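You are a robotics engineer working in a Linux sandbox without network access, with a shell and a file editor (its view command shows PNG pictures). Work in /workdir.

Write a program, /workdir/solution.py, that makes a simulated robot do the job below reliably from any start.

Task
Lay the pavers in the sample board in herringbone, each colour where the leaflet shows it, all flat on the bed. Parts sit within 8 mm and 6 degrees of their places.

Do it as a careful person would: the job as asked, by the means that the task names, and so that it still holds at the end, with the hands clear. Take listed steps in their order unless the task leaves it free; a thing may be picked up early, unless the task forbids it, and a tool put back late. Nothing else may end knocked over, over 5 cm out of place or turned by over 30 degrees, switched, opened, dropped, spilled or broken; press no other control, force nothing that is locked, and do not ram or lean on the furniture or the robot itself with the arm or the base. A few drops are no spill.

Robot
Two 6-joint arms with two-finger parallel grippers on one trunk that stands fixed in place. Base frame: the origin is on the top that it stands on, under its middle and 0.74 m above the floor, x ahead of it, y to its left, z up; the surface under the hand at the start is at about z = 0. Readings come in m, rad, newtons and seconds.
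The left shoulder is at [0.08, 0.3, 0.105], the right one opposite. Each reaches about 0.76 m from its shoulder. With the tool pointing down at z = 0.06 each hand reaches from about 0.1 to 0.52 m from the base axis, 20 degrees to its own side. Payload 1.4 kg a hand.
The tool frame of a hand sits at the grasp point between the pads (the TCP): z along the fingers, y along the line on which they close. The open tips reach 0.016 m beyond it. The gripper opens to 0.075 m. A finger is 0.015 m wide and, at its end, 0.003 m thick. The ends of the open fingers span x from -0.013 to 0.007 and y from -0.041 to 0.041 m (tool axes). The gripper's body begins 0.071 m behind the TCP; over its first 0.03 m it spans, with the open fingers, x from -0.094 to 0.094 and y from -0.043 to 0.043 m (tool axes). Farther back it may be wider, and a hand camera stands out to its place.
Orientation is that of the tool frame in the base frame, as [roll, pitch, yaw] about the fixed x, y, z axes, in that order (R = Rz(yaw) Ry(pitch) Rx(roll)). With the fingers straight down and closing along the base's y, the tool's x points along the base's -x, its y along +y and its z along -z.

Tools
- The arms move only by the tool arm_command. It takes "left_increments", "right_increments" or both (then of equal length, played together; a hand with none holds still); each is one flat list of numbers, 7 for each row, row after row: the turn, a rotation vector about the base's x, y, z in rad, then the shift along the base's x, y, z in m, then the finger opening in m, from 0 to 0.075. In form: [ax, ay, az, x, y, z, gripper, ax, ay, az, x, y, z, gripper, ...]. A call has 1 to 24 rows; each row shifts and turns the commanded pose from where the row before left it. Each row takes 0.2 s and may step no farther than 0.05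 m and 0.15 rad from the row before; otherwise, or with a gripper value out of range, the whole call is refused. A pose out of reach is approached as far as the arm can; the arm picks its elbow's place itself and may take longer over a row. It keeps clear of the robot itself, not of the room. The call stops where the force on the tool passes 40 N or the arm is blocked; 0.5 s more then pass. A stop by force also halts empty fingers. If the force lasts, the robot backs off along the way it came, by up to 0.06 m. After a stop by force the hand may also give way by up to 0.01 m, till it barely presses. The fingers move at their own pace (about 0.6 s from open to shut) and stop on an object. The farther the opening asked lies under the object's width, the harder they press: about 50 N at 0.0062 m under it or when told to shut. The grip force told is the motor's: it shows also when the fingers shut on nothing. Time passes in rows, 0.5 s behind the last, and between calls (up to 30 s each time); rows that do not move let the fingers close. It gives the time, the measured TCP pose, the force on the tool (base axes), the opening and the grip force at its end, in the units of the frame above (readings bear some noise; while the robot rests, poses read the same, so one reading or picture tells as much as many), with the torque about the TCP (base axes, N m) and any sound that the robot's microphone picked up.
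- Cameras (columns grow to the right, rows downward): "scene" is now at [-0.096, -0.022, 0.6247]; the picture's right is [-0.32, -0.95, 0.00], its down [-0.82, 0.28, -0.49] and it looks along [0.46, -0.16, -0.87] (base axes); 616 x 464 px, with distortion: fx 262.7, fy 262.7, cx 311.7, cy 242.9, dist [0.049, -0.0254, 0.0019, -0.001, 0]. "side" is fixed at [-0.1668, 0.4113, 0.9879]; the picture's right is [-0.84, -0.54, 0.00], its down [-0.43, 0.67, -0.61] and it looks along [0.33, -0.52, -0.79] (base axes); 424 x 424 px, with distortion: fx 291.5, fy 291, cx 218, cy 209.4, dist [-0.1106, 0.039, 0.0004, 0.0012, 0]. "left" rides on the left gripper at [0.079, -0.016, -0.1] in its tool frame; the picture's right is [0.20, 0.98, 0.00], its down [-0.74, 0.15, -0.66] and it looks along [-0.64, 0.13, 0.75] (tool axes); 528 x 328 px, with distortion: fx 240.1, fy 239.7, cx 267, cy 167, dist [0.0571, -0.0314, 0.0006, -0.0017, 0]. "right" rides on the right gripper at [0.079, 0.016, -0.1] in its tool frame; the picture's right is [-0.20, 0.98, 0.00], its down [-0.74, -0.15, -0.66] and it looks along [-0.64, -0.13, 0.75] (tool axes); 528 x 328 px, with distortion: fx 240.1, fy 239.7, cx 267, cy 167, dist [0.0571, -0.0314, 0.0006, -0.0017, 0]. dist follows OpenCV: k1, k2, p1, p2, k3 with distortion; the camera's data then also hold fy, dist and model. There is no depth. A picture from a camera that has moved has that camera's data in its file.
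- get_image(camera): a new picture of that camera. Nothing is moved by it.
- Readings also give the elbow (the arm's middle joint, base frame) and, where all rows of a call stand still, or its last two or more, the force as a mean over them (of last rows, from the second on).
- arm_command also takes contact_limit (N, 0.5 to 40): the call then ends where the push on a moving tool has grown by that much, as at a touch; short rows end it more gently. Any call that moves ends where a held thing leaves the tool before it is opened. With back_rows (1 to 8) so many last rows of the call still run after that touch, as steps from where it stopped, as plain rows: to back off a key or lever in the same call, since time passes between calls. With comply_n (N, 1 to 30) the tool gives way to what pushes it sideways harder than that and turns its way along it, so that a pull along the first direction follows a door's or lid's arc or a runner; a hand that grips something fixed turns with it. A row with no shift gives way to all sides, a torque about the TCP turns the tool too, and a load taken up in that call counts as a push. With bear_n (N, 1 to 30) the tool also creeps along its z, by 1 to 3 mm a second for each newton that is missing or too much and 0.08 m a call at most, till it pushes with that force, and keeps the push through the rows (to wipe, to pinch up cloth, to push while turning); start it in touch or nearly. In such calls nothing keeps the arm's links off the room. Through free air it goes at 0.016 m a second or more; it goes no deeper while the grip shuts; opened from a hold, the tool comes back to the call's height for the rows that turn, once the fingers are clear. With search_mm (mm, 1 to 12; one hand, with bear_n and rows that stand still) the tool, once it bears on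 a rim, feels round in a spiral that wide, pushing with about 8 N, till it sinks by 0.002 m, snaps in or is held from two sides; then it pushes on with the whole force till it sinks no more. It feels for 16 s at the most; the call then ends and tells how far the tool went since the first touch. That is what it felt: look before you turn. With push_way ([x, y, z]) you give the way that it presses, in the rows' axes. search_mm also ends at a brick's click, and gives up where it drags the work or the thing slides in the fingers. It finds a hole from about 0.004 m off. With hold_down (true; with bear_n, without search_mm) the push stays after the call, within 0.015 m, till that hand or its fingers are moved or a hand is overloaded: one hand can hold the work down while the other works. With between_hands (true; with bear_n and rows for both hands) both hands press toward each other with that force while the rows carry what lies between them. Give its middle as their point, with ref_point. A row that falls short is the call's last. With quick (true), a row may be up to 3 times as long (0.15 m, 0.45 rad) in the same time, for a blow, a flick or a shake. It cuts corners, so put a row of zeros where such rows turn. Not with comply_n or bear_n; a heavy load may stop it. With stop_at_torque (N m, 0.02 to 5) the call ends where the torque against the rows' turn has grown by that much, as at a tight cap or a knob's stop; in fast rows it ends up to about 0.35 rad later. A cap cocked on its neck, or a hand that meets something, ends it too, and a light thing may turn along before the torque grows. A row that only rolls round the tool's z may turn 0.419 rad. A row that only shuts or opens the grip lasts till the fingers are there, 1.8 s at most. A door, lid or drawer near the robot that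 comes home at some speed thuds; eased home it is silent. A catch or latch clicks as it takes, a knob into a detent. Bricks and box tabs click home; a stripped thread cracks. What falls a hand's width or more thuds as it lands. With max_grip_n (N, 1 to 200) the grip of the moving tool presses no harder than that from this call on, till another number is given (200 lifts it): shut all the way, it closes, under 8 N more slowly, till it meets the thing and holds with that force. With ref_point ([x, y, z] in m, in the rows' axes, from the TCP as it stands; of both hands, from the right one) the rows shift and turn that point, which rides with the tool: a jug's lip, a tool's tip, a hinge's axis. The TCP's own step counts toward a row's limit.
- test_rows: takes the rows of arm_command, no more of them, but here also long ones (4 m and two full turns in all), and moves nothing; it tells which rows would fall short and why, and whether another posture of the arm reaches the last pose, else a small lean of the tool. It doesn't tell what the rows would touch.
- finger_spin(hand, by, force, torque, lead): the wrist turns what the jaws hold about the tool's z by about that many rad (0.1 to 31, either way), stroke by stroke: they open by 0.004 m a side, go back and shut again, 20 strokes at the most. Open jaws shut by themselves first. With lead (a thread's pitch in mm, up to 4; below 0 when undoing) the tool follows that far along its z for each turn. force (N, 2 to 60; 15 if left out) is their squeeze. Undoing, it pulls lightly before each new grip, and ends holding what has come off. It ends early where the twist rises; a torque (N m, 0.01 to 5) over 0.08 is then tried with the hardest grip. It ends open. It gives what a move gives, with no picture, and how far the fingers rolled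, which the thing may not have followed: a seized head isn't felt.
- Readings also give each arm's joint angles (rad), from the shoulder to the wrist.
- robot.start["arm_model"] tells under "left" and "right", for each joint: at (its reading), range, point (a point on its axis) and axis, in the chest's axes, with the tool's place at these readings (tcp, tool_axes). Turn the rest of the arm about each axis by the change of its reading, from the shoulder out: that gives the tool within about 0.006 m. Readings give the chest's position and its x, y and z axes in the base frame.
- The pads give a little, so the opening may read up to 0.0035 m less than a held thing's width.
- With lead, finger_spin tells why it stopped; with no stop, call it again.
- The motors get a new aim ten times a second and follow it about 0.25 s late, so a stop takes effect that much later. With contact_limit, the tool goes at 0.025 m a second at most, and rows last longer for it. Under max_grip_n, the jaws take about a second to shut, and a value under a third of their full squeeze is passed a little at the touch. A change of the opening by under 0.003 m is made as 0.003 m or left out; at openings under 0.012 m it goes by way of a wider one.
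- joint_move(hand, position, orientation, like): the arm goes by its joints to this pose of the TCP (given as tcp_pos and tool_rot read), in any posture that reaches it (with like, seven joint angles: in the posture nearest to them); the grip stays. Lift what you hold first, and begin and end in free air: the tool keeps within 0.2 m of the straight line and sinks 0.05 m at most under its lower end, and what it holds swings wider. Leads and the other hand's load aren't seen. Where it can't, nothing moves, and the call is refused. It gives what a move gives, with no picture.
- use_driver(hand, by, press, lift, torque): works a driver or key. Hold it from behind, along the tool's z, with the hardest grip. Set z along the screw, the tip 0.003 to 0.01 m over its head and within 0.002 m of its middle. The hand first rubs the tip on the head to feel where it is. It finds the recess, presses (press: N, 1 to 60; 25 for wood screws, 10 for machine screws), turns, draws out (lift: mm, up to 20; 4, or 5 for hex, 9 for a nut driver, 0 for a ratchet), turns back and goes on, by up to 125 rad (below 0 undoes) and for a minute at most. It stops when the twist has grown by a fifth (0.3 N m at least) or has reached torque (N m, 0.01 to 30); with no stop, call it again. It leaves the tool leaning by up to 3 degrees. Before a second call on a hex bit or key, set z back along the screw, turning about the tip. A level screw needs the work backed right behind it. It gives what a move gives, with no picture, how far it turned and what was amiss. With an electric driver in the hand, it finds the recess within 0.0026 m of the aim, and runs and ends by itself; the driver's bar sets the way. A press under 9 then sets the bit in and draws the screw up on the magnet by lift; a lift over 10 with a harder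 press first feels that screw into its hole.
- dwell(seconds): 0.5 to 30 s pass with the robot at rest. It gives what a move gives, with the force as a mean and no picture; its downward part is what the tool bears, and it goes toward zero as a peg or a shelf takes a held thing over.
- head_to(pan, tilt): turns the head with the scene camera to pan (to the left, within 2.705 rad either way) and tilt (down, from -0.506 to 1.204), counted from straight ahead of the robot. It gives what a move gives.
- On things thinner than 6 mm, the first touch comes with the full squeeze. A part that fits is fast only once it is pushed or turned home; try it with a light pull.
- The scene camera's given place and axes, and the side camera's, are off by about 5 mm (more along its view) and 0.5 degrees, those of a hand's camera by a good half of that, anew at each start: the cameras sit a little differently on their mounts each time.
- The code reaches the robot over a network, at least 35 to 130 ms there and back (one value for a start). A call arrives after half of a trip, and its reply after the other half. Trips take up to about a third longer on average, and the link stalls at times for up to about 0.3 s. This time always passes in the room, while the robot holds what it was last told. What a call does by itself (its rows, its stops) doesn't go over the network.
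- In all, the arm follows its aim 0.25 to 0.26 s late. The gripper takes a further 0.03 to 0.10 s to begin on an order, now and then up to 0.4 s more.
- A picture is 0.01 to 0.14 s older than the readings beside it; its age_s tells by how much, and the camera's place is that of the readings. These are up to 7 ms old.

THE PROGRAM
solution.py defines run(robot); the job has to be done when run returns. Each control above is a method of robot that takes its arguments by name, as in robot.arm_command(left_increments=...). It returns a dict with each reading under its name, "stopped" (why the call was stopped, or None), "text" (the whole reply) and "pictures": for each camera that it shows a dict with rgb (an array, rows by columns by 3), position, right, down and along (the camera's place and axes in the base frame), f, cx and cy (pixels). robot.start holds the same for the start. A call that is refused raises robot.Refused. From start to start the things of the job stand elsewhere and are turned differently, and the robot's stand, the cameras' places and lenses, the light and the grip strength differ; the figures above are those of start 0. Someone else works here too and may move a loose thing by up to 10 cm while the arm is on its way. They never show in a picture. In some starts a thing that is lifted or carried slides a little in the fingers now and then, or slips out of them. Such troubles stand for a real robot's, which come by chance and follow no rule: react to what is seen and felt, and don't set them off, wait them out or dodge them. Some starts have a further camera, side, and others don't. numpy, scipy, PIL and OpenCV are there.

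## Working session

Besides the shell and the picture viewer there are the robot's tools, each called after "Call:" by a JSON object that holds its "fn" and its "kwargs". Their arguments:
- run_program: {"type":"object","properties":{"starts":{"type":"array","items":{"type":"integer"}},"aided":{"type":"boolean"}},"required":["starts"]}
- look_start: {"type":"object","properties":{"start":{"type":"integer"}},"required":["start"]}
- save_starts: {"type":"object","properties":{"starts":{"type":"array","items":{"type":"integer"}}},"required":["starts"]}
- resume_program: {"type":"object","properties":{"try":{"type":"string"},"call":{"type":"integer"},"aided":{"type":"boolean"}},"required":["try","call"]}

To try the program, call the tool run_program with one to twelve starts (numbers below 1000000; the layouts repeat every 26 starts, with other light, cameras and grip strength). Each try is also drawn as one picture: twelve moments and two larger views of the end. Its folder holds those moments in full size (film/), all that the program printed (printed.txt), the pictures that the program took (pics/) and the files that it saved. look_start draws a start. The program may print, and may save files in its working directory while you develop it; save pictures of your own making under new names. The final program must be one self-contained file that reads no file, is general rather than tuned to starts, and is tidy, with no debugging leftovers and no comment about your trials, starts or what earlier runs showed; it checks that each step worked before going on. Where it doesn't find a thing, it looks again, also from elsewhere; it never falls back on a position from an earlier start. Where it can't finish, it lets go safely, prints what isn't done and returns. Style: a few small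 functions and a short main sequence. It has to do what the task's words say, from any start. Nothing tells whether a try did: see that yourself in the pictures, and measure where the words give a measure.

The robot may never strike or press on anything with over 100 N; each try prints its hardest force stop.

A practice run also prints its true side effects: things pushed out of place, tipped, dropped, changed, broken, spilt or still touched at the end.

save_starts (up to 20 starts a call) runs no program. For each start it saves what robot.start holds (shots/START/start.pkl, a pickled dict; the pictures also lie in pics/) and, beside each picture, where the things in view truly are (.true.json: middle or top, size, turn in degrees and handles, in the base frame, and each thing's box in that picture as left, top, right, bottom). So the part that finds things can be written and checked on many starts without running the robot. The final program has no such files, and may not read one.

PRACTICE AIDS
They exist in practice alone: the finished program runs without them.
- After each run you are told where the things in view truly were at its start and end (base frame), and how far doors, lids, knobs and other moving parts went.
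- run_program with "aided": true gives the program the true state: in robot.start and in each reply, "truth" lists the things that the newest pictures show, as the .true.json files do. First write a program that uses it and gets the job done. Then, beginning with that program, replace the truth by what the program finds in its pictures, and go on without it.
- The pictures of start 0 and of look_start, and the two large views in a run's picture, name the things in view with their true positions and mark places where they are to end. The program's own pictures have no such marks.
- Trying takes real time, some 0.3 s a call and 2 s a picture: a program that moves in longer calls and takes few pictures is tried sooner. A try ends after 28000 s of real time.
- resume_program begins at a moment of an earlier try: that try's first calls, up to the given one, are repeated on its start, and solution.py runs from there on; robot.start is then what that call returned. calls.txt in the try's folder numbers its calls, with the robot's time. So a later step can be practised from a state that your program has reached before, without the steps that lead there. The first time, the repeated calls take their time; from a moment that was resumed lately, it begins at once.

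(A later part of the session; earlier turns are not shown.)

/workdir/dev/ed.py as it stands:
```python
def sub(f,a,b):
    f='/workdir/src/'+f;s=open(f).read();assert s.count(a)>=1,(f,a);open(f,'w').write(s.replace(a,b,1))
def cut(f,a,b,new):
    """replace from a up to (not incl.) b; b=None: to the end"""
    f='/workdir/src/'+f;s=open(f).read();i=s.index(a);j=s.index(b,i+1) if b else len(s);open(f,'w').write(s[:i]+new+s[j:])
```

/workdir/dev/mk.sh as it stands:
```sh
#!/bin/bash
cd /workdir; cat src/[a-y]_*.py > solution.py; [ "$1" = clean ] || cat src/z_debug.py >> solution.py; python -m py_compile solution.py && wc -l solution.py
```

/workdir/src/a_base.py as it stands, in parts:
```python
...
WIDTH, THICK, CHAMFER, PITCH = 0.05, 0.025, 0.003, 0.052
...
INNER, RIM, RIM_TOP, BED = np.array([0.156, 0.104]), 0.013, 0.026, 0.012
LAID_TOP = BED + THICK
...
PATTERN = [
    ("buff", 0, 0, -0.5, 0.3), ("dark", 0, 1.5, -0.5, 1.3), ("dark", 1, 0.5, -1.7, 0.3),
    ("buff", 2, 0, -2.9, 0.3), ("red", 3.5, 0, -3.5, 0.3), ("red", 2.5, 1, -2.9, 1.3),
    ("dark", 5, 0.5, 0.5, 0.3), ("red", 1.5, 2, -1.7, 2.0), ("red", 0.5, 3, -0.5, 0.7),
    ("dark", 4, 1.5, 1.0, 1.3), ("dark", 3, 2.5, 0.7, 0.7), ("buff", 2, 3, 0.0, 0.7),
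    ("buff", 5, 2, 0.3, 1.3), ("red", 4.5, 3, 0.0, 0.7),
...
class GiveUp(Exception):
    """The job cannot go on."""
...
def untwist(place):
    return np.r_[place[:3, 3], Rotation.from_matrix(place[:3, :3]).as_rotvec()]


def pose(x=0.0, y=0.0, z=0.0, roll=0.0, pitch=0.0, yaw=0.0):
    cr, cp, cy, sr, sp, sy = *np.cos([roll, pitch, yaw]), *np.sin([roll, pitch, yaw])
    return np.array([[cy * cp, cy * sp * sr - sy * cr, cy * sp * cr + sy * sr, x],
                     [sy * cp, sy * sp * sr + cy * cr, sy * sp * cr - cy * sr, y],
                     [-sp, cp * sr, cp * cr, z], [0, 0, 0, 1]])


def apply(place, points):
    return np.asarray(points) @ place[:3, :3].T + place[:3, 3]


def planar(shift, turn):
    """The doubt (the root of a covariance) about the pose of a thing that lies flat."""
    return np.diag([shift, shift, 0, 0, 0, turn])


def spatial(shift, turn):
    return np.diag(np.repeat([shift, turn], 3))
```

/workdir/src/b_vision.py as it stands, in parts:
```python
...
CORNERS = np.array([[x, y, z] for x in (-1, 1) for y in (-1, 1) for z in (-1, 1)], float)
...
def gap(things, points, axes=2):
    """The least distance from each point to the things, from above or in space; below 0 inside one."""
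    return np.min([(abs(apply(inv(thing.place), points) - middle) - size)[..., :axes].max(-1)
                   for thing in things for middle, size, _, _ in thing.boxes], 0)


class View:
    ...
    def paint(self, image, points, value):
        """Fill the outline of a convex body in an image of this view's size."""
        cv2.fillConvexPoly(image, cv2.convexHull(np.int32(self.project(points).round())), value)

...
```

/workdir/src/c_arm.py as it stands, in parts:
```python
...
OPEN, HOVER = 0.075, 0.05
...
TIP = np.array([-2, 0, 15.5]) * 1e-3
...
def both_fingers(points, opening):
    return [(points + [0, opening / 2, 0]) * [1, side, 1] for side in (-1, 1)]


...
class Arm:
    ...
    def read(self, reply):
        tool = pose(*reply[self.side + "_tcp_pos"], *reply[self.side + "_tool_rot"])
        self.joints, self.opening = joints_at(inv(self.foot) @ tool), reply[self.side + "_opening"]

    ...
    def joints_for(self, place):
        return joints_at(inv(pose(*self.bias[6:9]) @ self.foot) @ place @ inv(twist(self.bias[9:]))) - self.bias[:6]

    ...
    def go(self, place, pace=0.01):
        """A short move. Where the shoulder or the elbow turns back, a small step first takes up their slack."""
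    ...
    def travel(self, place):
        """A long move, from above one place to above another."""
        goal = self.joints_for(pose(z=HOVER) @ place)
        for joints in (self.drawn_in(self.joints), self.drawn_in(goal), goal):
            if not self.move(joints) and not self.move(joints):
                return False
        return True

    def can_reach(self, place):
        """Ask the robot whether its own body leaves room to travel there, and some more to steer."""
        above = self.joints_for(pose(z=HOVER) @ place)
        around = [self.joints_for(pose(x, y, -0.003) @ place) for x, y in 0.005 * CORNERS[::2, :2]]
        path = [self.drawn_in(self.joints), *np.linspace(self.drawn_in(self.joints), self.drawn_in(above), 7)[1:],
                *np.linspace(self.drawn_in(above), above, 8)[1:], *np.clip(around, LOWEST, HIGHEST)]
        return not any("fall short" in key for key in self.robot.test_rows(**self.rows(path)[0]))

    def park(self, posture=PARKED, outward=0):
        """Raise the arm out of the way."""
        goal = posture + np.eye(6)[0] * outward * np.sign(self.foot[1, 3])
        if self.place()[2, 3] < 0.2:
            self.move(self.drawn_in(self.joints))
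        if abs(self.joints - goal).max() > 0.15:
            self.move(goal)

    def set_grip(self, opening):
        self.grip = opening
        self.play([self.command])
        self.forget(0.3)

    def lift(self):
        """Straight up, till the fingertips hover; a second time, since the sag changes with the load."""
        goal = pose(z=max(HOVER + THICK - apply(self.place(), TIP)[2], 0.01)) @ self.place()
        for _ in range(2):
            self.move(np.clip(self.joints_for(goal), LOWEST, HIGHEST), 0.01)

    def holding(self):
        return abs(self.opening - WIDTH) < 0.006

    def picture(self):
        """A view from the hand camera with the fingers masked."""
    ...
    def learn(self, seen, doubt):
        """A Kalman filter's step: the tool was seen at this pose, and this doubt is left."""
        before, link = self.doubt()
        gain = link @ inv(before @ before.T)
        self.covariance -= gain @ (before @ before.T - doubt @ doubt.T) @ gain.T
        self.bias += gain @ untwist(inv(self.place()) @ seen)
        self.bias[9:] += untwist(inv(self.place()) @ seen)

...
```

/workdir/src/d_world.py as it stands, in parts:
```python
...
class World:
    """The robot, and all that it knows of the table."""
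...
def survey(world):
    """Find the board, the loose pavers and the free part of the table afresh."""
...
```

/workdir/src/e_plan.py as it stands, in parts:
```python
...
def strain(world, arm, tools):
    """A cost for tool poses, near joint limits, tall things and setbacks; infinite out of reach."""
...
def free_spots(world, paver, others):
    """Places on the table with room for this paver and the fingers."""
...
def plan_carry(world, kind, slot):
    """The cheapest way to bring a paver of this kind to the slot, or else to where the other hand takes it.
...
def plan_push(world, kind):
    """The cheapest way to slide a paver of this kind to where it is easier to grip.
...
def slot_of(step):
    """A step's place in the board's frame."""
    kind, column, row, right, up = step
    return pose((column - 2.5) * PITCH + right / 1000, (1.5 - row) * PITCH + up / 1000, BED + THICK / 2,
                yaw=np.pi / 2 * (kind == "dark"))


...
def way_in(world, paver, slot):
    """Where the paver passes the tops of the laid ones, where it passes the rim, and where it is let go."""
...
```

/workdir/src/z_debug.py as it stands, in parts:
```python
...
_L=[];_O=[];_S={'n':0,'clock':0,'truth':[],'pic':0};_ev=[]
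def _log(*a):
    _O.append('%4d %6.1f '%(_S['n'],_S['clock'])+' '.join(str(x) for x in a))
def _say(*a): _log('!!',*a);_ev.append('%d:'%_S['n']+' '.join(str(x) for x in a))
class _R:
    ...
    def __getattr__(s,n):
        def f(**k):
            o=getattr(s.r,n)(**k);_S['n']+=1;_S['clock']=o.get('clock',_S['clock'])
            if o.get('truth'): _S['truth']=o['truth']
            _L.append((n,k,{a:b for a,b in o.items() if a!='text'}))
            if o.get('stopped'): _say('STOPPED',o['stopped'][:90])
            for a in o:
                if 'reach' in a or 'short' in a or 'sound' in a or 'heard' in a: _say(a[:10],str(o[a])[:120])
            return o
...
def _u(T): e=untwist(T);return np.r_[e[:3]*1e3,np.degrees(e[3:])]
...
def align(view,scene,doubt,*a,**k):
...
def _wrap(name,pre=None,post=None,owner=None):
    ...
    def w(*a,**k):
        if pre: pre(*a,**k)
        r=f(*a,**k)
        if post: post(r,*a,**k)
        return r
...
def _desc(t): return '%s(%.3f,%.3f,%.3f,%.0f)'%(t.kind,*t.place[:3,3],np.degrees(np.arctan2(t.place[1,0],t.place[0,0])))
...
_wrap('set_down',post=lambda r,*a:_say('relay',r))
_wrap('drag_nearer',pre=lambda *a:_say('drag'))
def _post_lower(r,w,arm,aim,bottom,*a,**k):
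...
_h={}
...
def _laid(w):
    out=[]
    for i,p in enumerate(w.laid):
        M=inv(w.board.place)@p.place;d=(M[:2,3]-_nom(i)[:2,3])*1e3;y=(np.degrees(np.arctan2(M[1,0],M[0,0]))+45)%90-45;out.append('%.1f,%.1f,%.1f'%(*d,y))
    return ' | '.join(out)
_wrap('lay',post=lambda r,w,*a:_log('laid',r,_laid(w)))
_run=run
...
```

View /tmp/a.png

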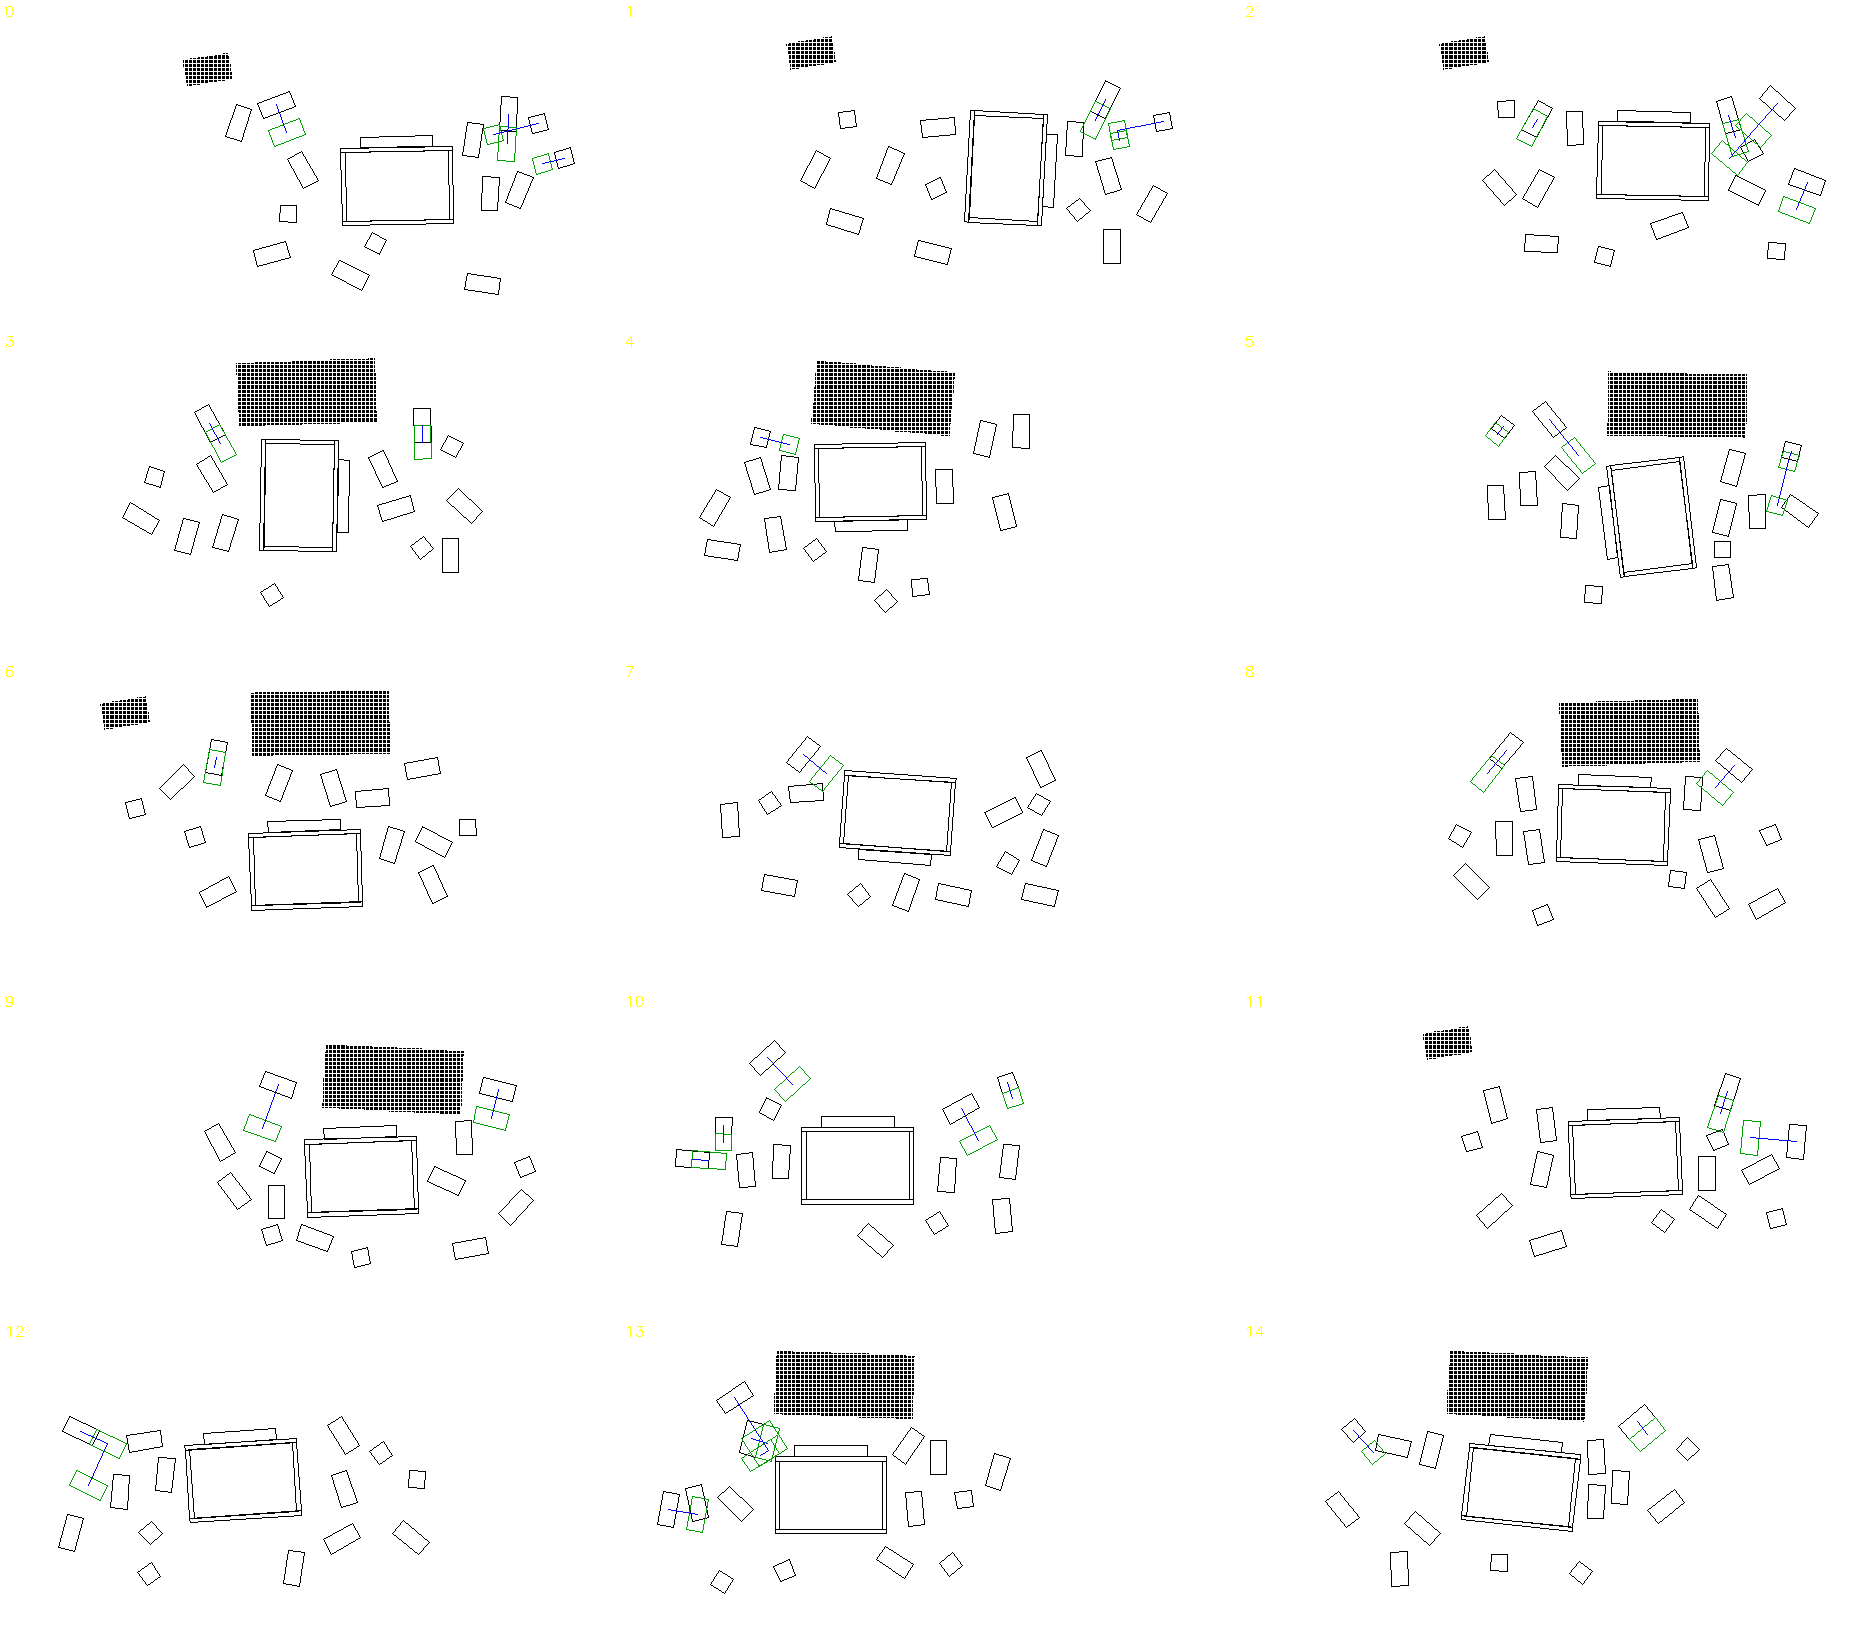

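View /tmp/b.png

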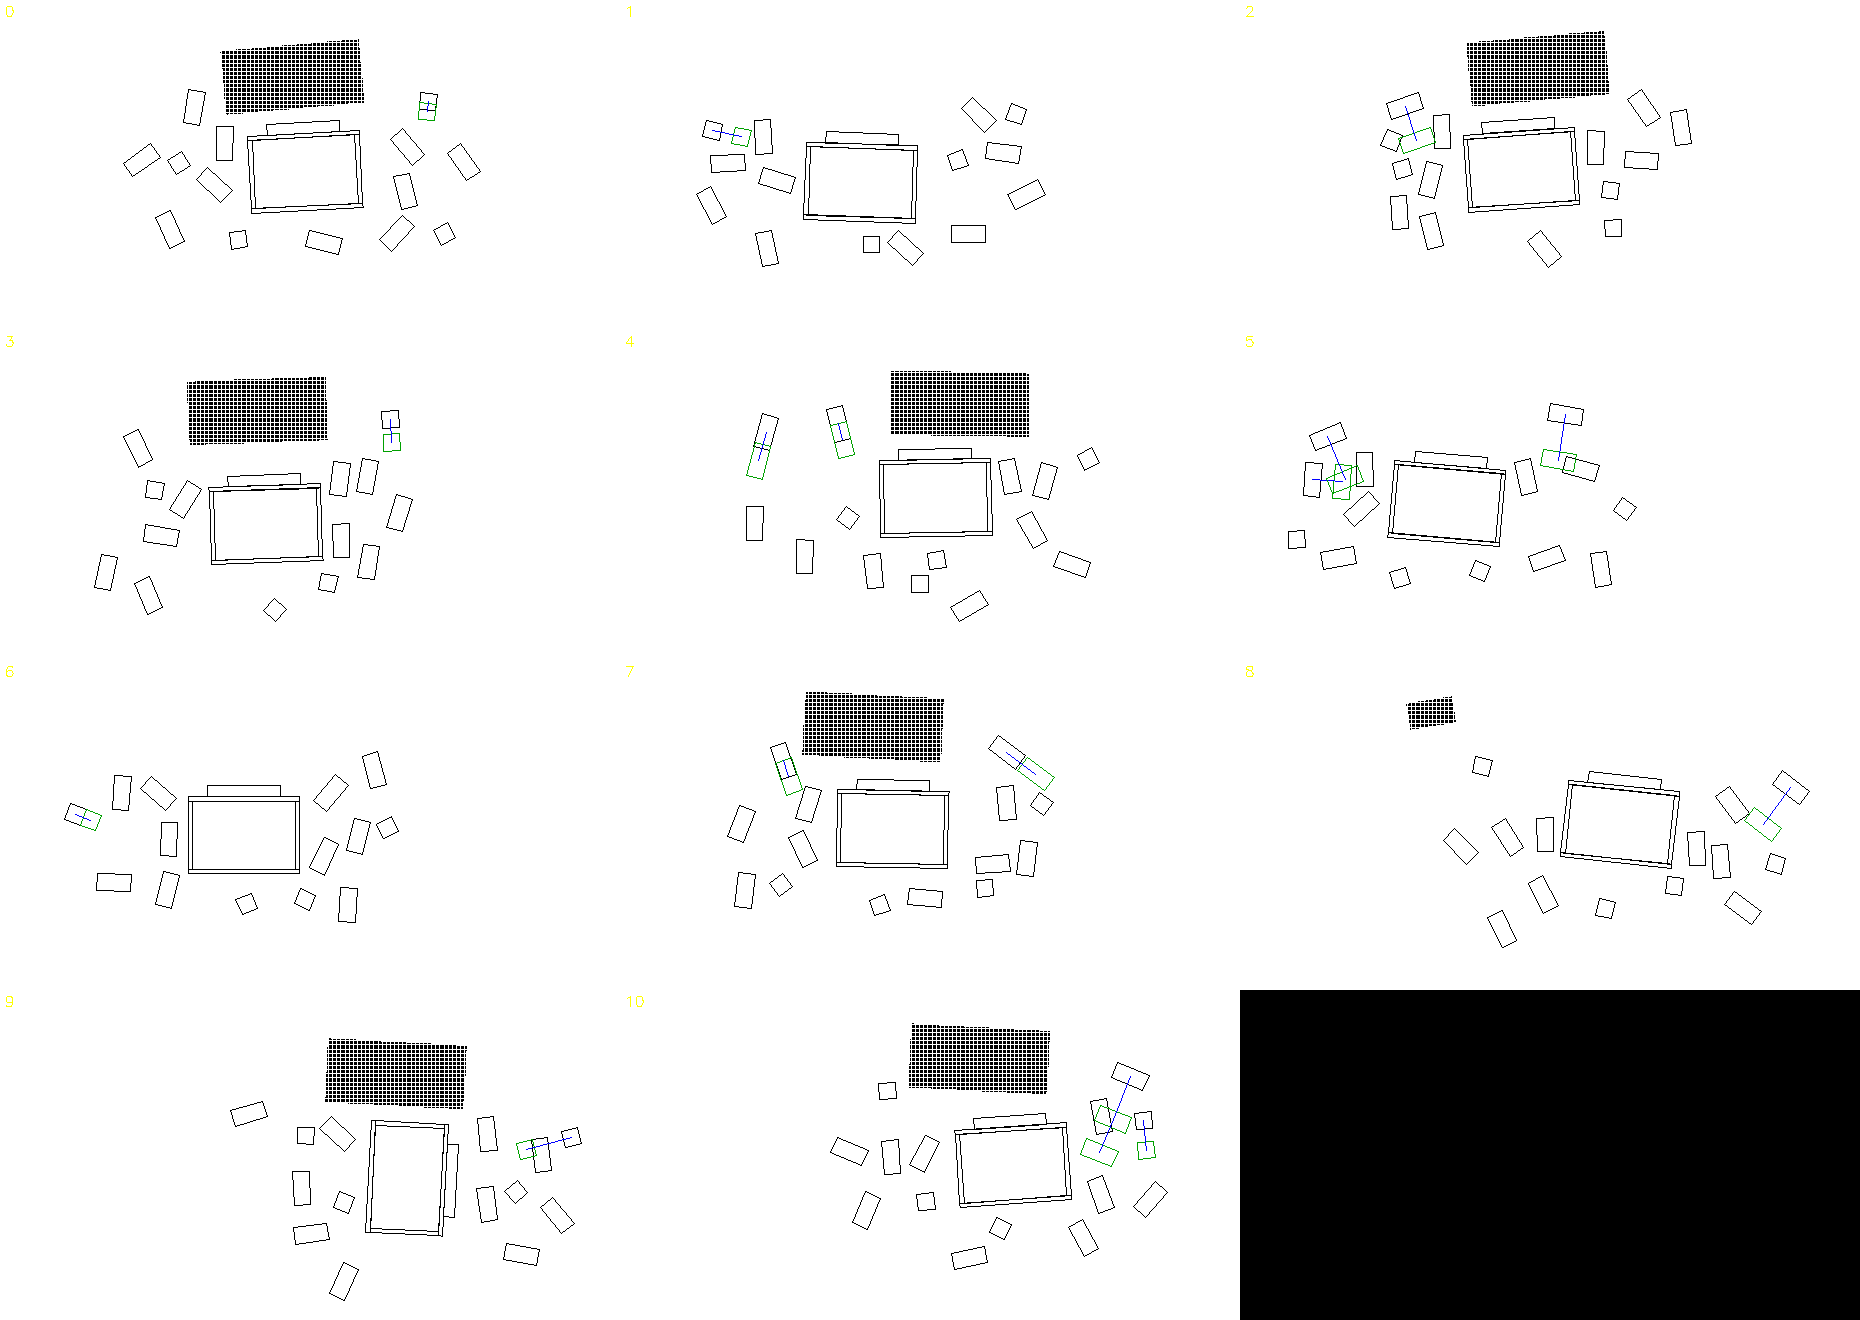

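```bash
cd /workdir && cat > src/f_steps.py <<'E'
# ---------------------------------------------------------------- picking and laying

GOOD_FIT = 0.55
HOLD_DOUBT = np.diag([0.003, 0.0003, 0.003, 0.005, 0.05, 0.003])  # it can only slide along the pads
TILT_DOUBT = np.diag([0, 0, 0.004, 0.06, 0.06, 0])


def find_hold(world, arm, view):
    """The held paver stays where it was in the hand unless the picture clearly shows that it slid."""
    paver, scene = arm.held, world.scene() + [arm.held]
    paver.place = view.place @ arm.hold
    still = align(view, scene, {paver: planar(0, 0)}, (4,))[paver]
    if align(view, scene, {paver: HOLD_DOUBT}, (20, 4, 4))[paver] > still + 0.15:
        arm.hold = inv(view.place) @ paver.place
    view.paint(view.usable, apply(view.place @ arm.hold, CORNERS * paver.half), 0)


def look(world, arm, doubt):
    """Steer by a picture: find the held paver in the hand, and the hand among the things in doubt."""
    view, before = arm.picture(), {thing: thing.place for thing in doubt}
    if arm.held:
        find_hold(world, arm, view)
    doubt = {view: arm.doubt()[0], **doubt}
    fits = align(view, world.scene(), doubt, (48, 12, 4, 4) if abs(doubt[view]).max() > 0.01 else (12, 4, 4))
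    found = max(fits.values()) > GOOD_FIT
    if found:
        arm.learn(view.place, doubt[view])
    for thing, place in before.items():
        thing.place, thing.doubt = (thing.place, doubt[thing]) if found else (place, thing.doubt)
    if arm.held:
        arm.held.place = arm.place() @ arm.hold
    return fits if found else None


def look_at_board(world, arm):
    """Steer by the board and the laid pavers; those near the fingers may have been nudged."""
    doubt = {world.board: planar(0, 0)}
    for paver in world.laid:
        nudge = 0.0006 if gap([paver], arm.place()[:3, 3]) < 0.065 else 0.0002
        doubt[paver] = np.linalg.qr(np.hstack([paver.doubt, planar(nudge, 10 * nudge)]).T, mode="r").T
    return look(world, arm, doubt)


def clear_way(world, arm, tools):
    """Park the other arm, and check that this one can take these poses."""
    for other in world.arms:
        if other is not arm:
            other.park(outward=0.5)
    refused = [tool for tool in tools if not arm.can_reach(tool)]
    world.setbacks += refused
    return not refused


def reach_down(world, arm, paver, grasp, stages):
    """Bring the tool to a pose in the paver's frame, steering by the paver. False if that fails."""
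    if not arm.travel(paver.place @ grasp) or not look(world, arm, {paver: planar(0.01, 0.06)}):
        return False
    for rise, near in stages:
        for _ in range(4):
            if not arm.go(pose(z=rise) @ paver.place @ grasp, 0.008):
                world.setbacks.append(paver.place @ grasp)
                return False
            if not look(world, arm, {paver: planar(0.001, 0.02)}):
                return False
            error = untwist(inv(paver.place) @ pose(z=-rise) @ arm.place() @ pose(*TIP) @ inv(grasp @ pose(*TIP)))
            if (abs(error) < [0.003, 0.004, near, 0.04, 0.04, 0.06]).all():
                break
    return True


def push(world, arm, paver, hook, stroke, opening):
    """Set the fingertips down behind the paver and slide it along the table."""
    arm.grip = opening
    if reach_down(world, arm, paver, hook, [(0.025, 0.004)]):
        for share in [0, *np.linspace(0, 1, int(norm(stroke) / 0.025) + 2)]:
            if not arm.go(paver.place @ pose(*share * stroke) @ hook, 0.007):
                break
    arm.lift()
    arm.set_grip(OPEN)


def pick(world, arm, paver, grasp):
    """Grip the paver by its top edge and lift it. False if it is not there or does not come."""
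    arm.grip = OPEN
    if not reach_down(world, arm, paver, grasp, [(0.02, 0.005), (0, 0.0015)]):
        arm.lift()
        return False
    arm.set_grip(0)
    along, _, depth, _, pitch, _ = untwist(inv(grasp) @ inv(paver.place) @ arm.place())
    arm.hold = inv(grasp @ pose(along, 0, depth, pitch=pitch))
    arm.lift()
    if not arm.holding():
        arm.set_grip(OPEN)
        return False
    world.loose.remove(paver)
    view = arm.picture()
    paver.place = view.place @ arm.hold
    align(view, world.scene() + [paver], {paver: HOLD_DOUBT + spatial(0.001, 0.01)}, (20, 4, 4))
    arm.held, arm.hold = paver, inv(view.place) @ paver.place
    return True


def release(arm):
    """Let go of the paver and lift the hand clear."""
    arm.set_grip(WIDTH + 0.007)
    arm.held = None
    arm.lift()
    arm.set_grip(OPEN)


def set_down(world, arm, spot):
    """Put the held paver on the table. False if it was lost or is not seen to lie there."""
    paver, tool = arm.held, spot @ inv(arm.hold)
    arm.travel(tool)
    for rise in (0.02, 0.005):
        arm.go(pose(z=rise) @ tool, 0.006)
    paver.place = spot
    world.loose.append(paver)
    release(arm)
    return bool(look(world, arm, {paver: planar(0.003, 0.04)}))


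def empty_hand(world, arm):
    """Put a paver that is still in the hand on a free spot."""
    if arm.held:
        arm.lift()
        if arm.holding():
            spots = free_spots(world, arm.held, world.scene())
            spots = np.vstack([spots, spots @ pose(yaw=np.pi)])
            set_down(world, arm, spots[strain(world, arm, spots @ inv(arm.hold)).argmin()])
        arm.held = None
        arm.set_grip(OPEN)


def bottom(paver):
    return paver.corners()[:, 2].min()


def flat(place, height):
    return pose(*place[:2, 3], height + THICK / 2, yaw=np.arctan2(place[1, 0], place[0, 0]))


def miss(paver, goal):
    """How far the paver's lower corners are from those of the goal, seen from above."""
    corners = CORNERS[::2] * paver.half
    return abs(apply(paver.place, corners) - apply(goal, corners))[:, :2].max()


def lower_to(world, arm, aim, height, pace=0.002):
    """Move the held paver over the aim, with its bottom at this height. False if it is lost or not seen."""
    arm.go(flat(aim, height) @ inv(arm.hold), pace)
    return arm.holding() and bool(look_at_board(world, arm))


def insert(world, arm, slot):
    """One try at lowering the held paver into its slot. True once it is in, None if it is lost.
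    It is steered to its aim just above the laid pavers, above the rim, and as deep as the fingers allow."""
    paver = arm.held
    for stage, (gate, patience) in enumerate(((LAID_TOP + 0.004, 4), (RIM_TOP + 0.003, 3), (BED + 0.002, 2))):
        while patience:
            tips = apply(inv(arm.hold), both_fingers(TIP, WIDTH))[..., 2].min() + THICK / 2
            aim, was = way_in(world, paver, slot)[stage], bottom(paver)
            floor = max(gate, LAID_TOP + 0.0015 - tips) if stage else gate
            if was < floor + 0.002 and miss(paver, aim) < 0.0012:
                break
            height = max(floor, was - 0.006) if stage else max(floor, (was + floor) / 2 - 0.003)
            if not lower_to(world, arm, aim, min(height, was + 0.003 * (stage == 0))):
                return None
            patience -= bottom(paver) > was - 0.001
        if bottom(paver) > floor + 0.003:
            return False
    return True


def lies_flat(world, arm, paver):
    """Look whether the paver that was just let go has sunk to the bed."""
    paver.doubt = planar(0.0015, 0.02) + TILT_DOUBT
    fits = look_at_board(world, arm)
    if not fits or fits[paver] < 0.4 or paver.corners()[:, 2].max() > LAID_TOP + 0.004:
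        return False
    paver.place, paver.doubt = flat(paver.place, BED), planar(0.001, 0.01)
    return True


def lay(world, arm, slot):
    """Lay the held paver in the slot, given in the board's frame. False if that fails."""
    paver, tool = arm.held, world.board.place @ slot @ inv(arm.hold)
    if not (arm.travel(tool) and arm.holding() and look_at_board(world, arm)):
        return False
    for _ in range(3):
        done = insert(world, arm, slot)
        if done is None:
            return False
        if done:
            break
        arm.lift()
    else:
        world.setbacks.append(tool)
        return False
    paver.place = flat(paver.place, BED)
    world.laid.append(paver)
    release(arm)
    if not lies_flat(world, arm, paver):
        paver.place, paver.doubt = flat(paver.place, BED), planar(0.001, 0.01)
    return True


def advance(world, kind, slot):
    """One action toward filling the slot. False if the table has to be surveyed after it."""
    if not any(paver.kind == kind for paver in world.loose):
        return False
    plan = plan_carry(world, kind, world.board.place @ slot)
    if plan is None:
        arm, paver, hook, stroke, opening = plan_push(world, kind)
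        if not clear_way(world, arm, [paver.place @ hook]):
            return True
        push(world, arm, paver, hook, stroke, opening)
        return False
    arm, paver, grasp, goal, to_slot = plan
    if not clear_way(world, arm, [paver.place @ grasp, goal @ grasp]):
        return True
    done = pick(world, arm, paver, grasp) and (
        lay(world, arm, inv(world.board.place) @ goal) if to_slot else set_down(world, arm, goal))
    empty_hand(world, arm)
    return done


def fill(world, step):
    """Bring a paver of the step's colour into the step's slot."""
    count, surveys = len(world.laid), 0
    for _ in range(30):
        if not advance(world, step[0], slot_of(step)):
            surveys += 1
            if surveys > 6:
                break
            survey(world)
        if len(world.laid) > count:
            return
    raise GiveUp(f"no {step[0]} paver could be brought to its place")


def run(robot):
    world = World(robot)
    try:
        survey(world)
        for step in PATTERN:
            fill(world, step)
    except GiveUp as reason:
        print(f"Not done: {reason}; {len(world.laid)} of {len(PATTERN)} pavers are laid.")
    for arm in world.arms:
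        arm.park()
E
cat > /tmp/e.py <<'E'
exec(open('dev/ed.py').read())
sub('z_debug.py',"_wrap('drag_nearer',pre=lambda *a:_say('drag'))","""_wrap('push',pre=lambda w,arm,p,h,st,op:(_say('push'),_log('push',arm.side,_desc(p),'to',(p.place@pose(*st))[:2,3]*1e3,'tilt %.0f'%np.degrees(np.arccos(-h[2,2])),op,'q',np.degrees(arm.joints_for(p.place@h)))))
_wrap('clear_way',post=lambda r,*a:None if r else _say('refused'))
def _pre_flat(w,arm,p): _h['p']=p.place
def _post_flat(r,w,arm,p):
    _log('flat',r,'top %.1f'%((_h['top']-LAID_TOP)*1e3),'fit %.2f'%_h['fit'],_u(inv(_h['p'])@_h['pl']))
    if not r: _say('NOT FLAT %.1f %.2f'%((_h['top']-LAID_TOP)*1e3,_h['fit']))
_wrap('lies_flat',pre=_pre_flat,post=_post_flat)
_wrap('look_at_board',post=lambda r,w,arm:_h.update(top=w.laid[-1].corners()[:,2].max(),fit=r[w.laid[-1]] if r else -1,pl=w.laid[-1].place) if w.laid else None)
_wrap('go',owner=Arm,post=lambda r,arm,pl,*a:_log('  go',r,'tip',apply(arm.place(),TIP)*1e3,'err',(apply(arm.place(),TIP)-apply(pl,TIP))*1e3,'F',_L[-1][2].get(arm.side+'_contact_force')))""")
sub('z_debug.py',"if 'reach' in a or 'short' in a or","if n!='test_rows' and ('reach' in a or 'short' in a) or")
sub('z_debug.py',"            _L.append((n,k,","            if n=='test_rows': _log('  test',[str(v)[:100] for a,v in o.items() if 'short' in a])\n            _L.append((n,k,")
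sub('z_debug.py',"_log('laid',r,_laid(w))","_log('laid',r,_laid(w)) or (None if r else _say('lay failed'))")
E
python /tmp/e.py; dev/mk.sh
```

```text
1183 solution.py
```

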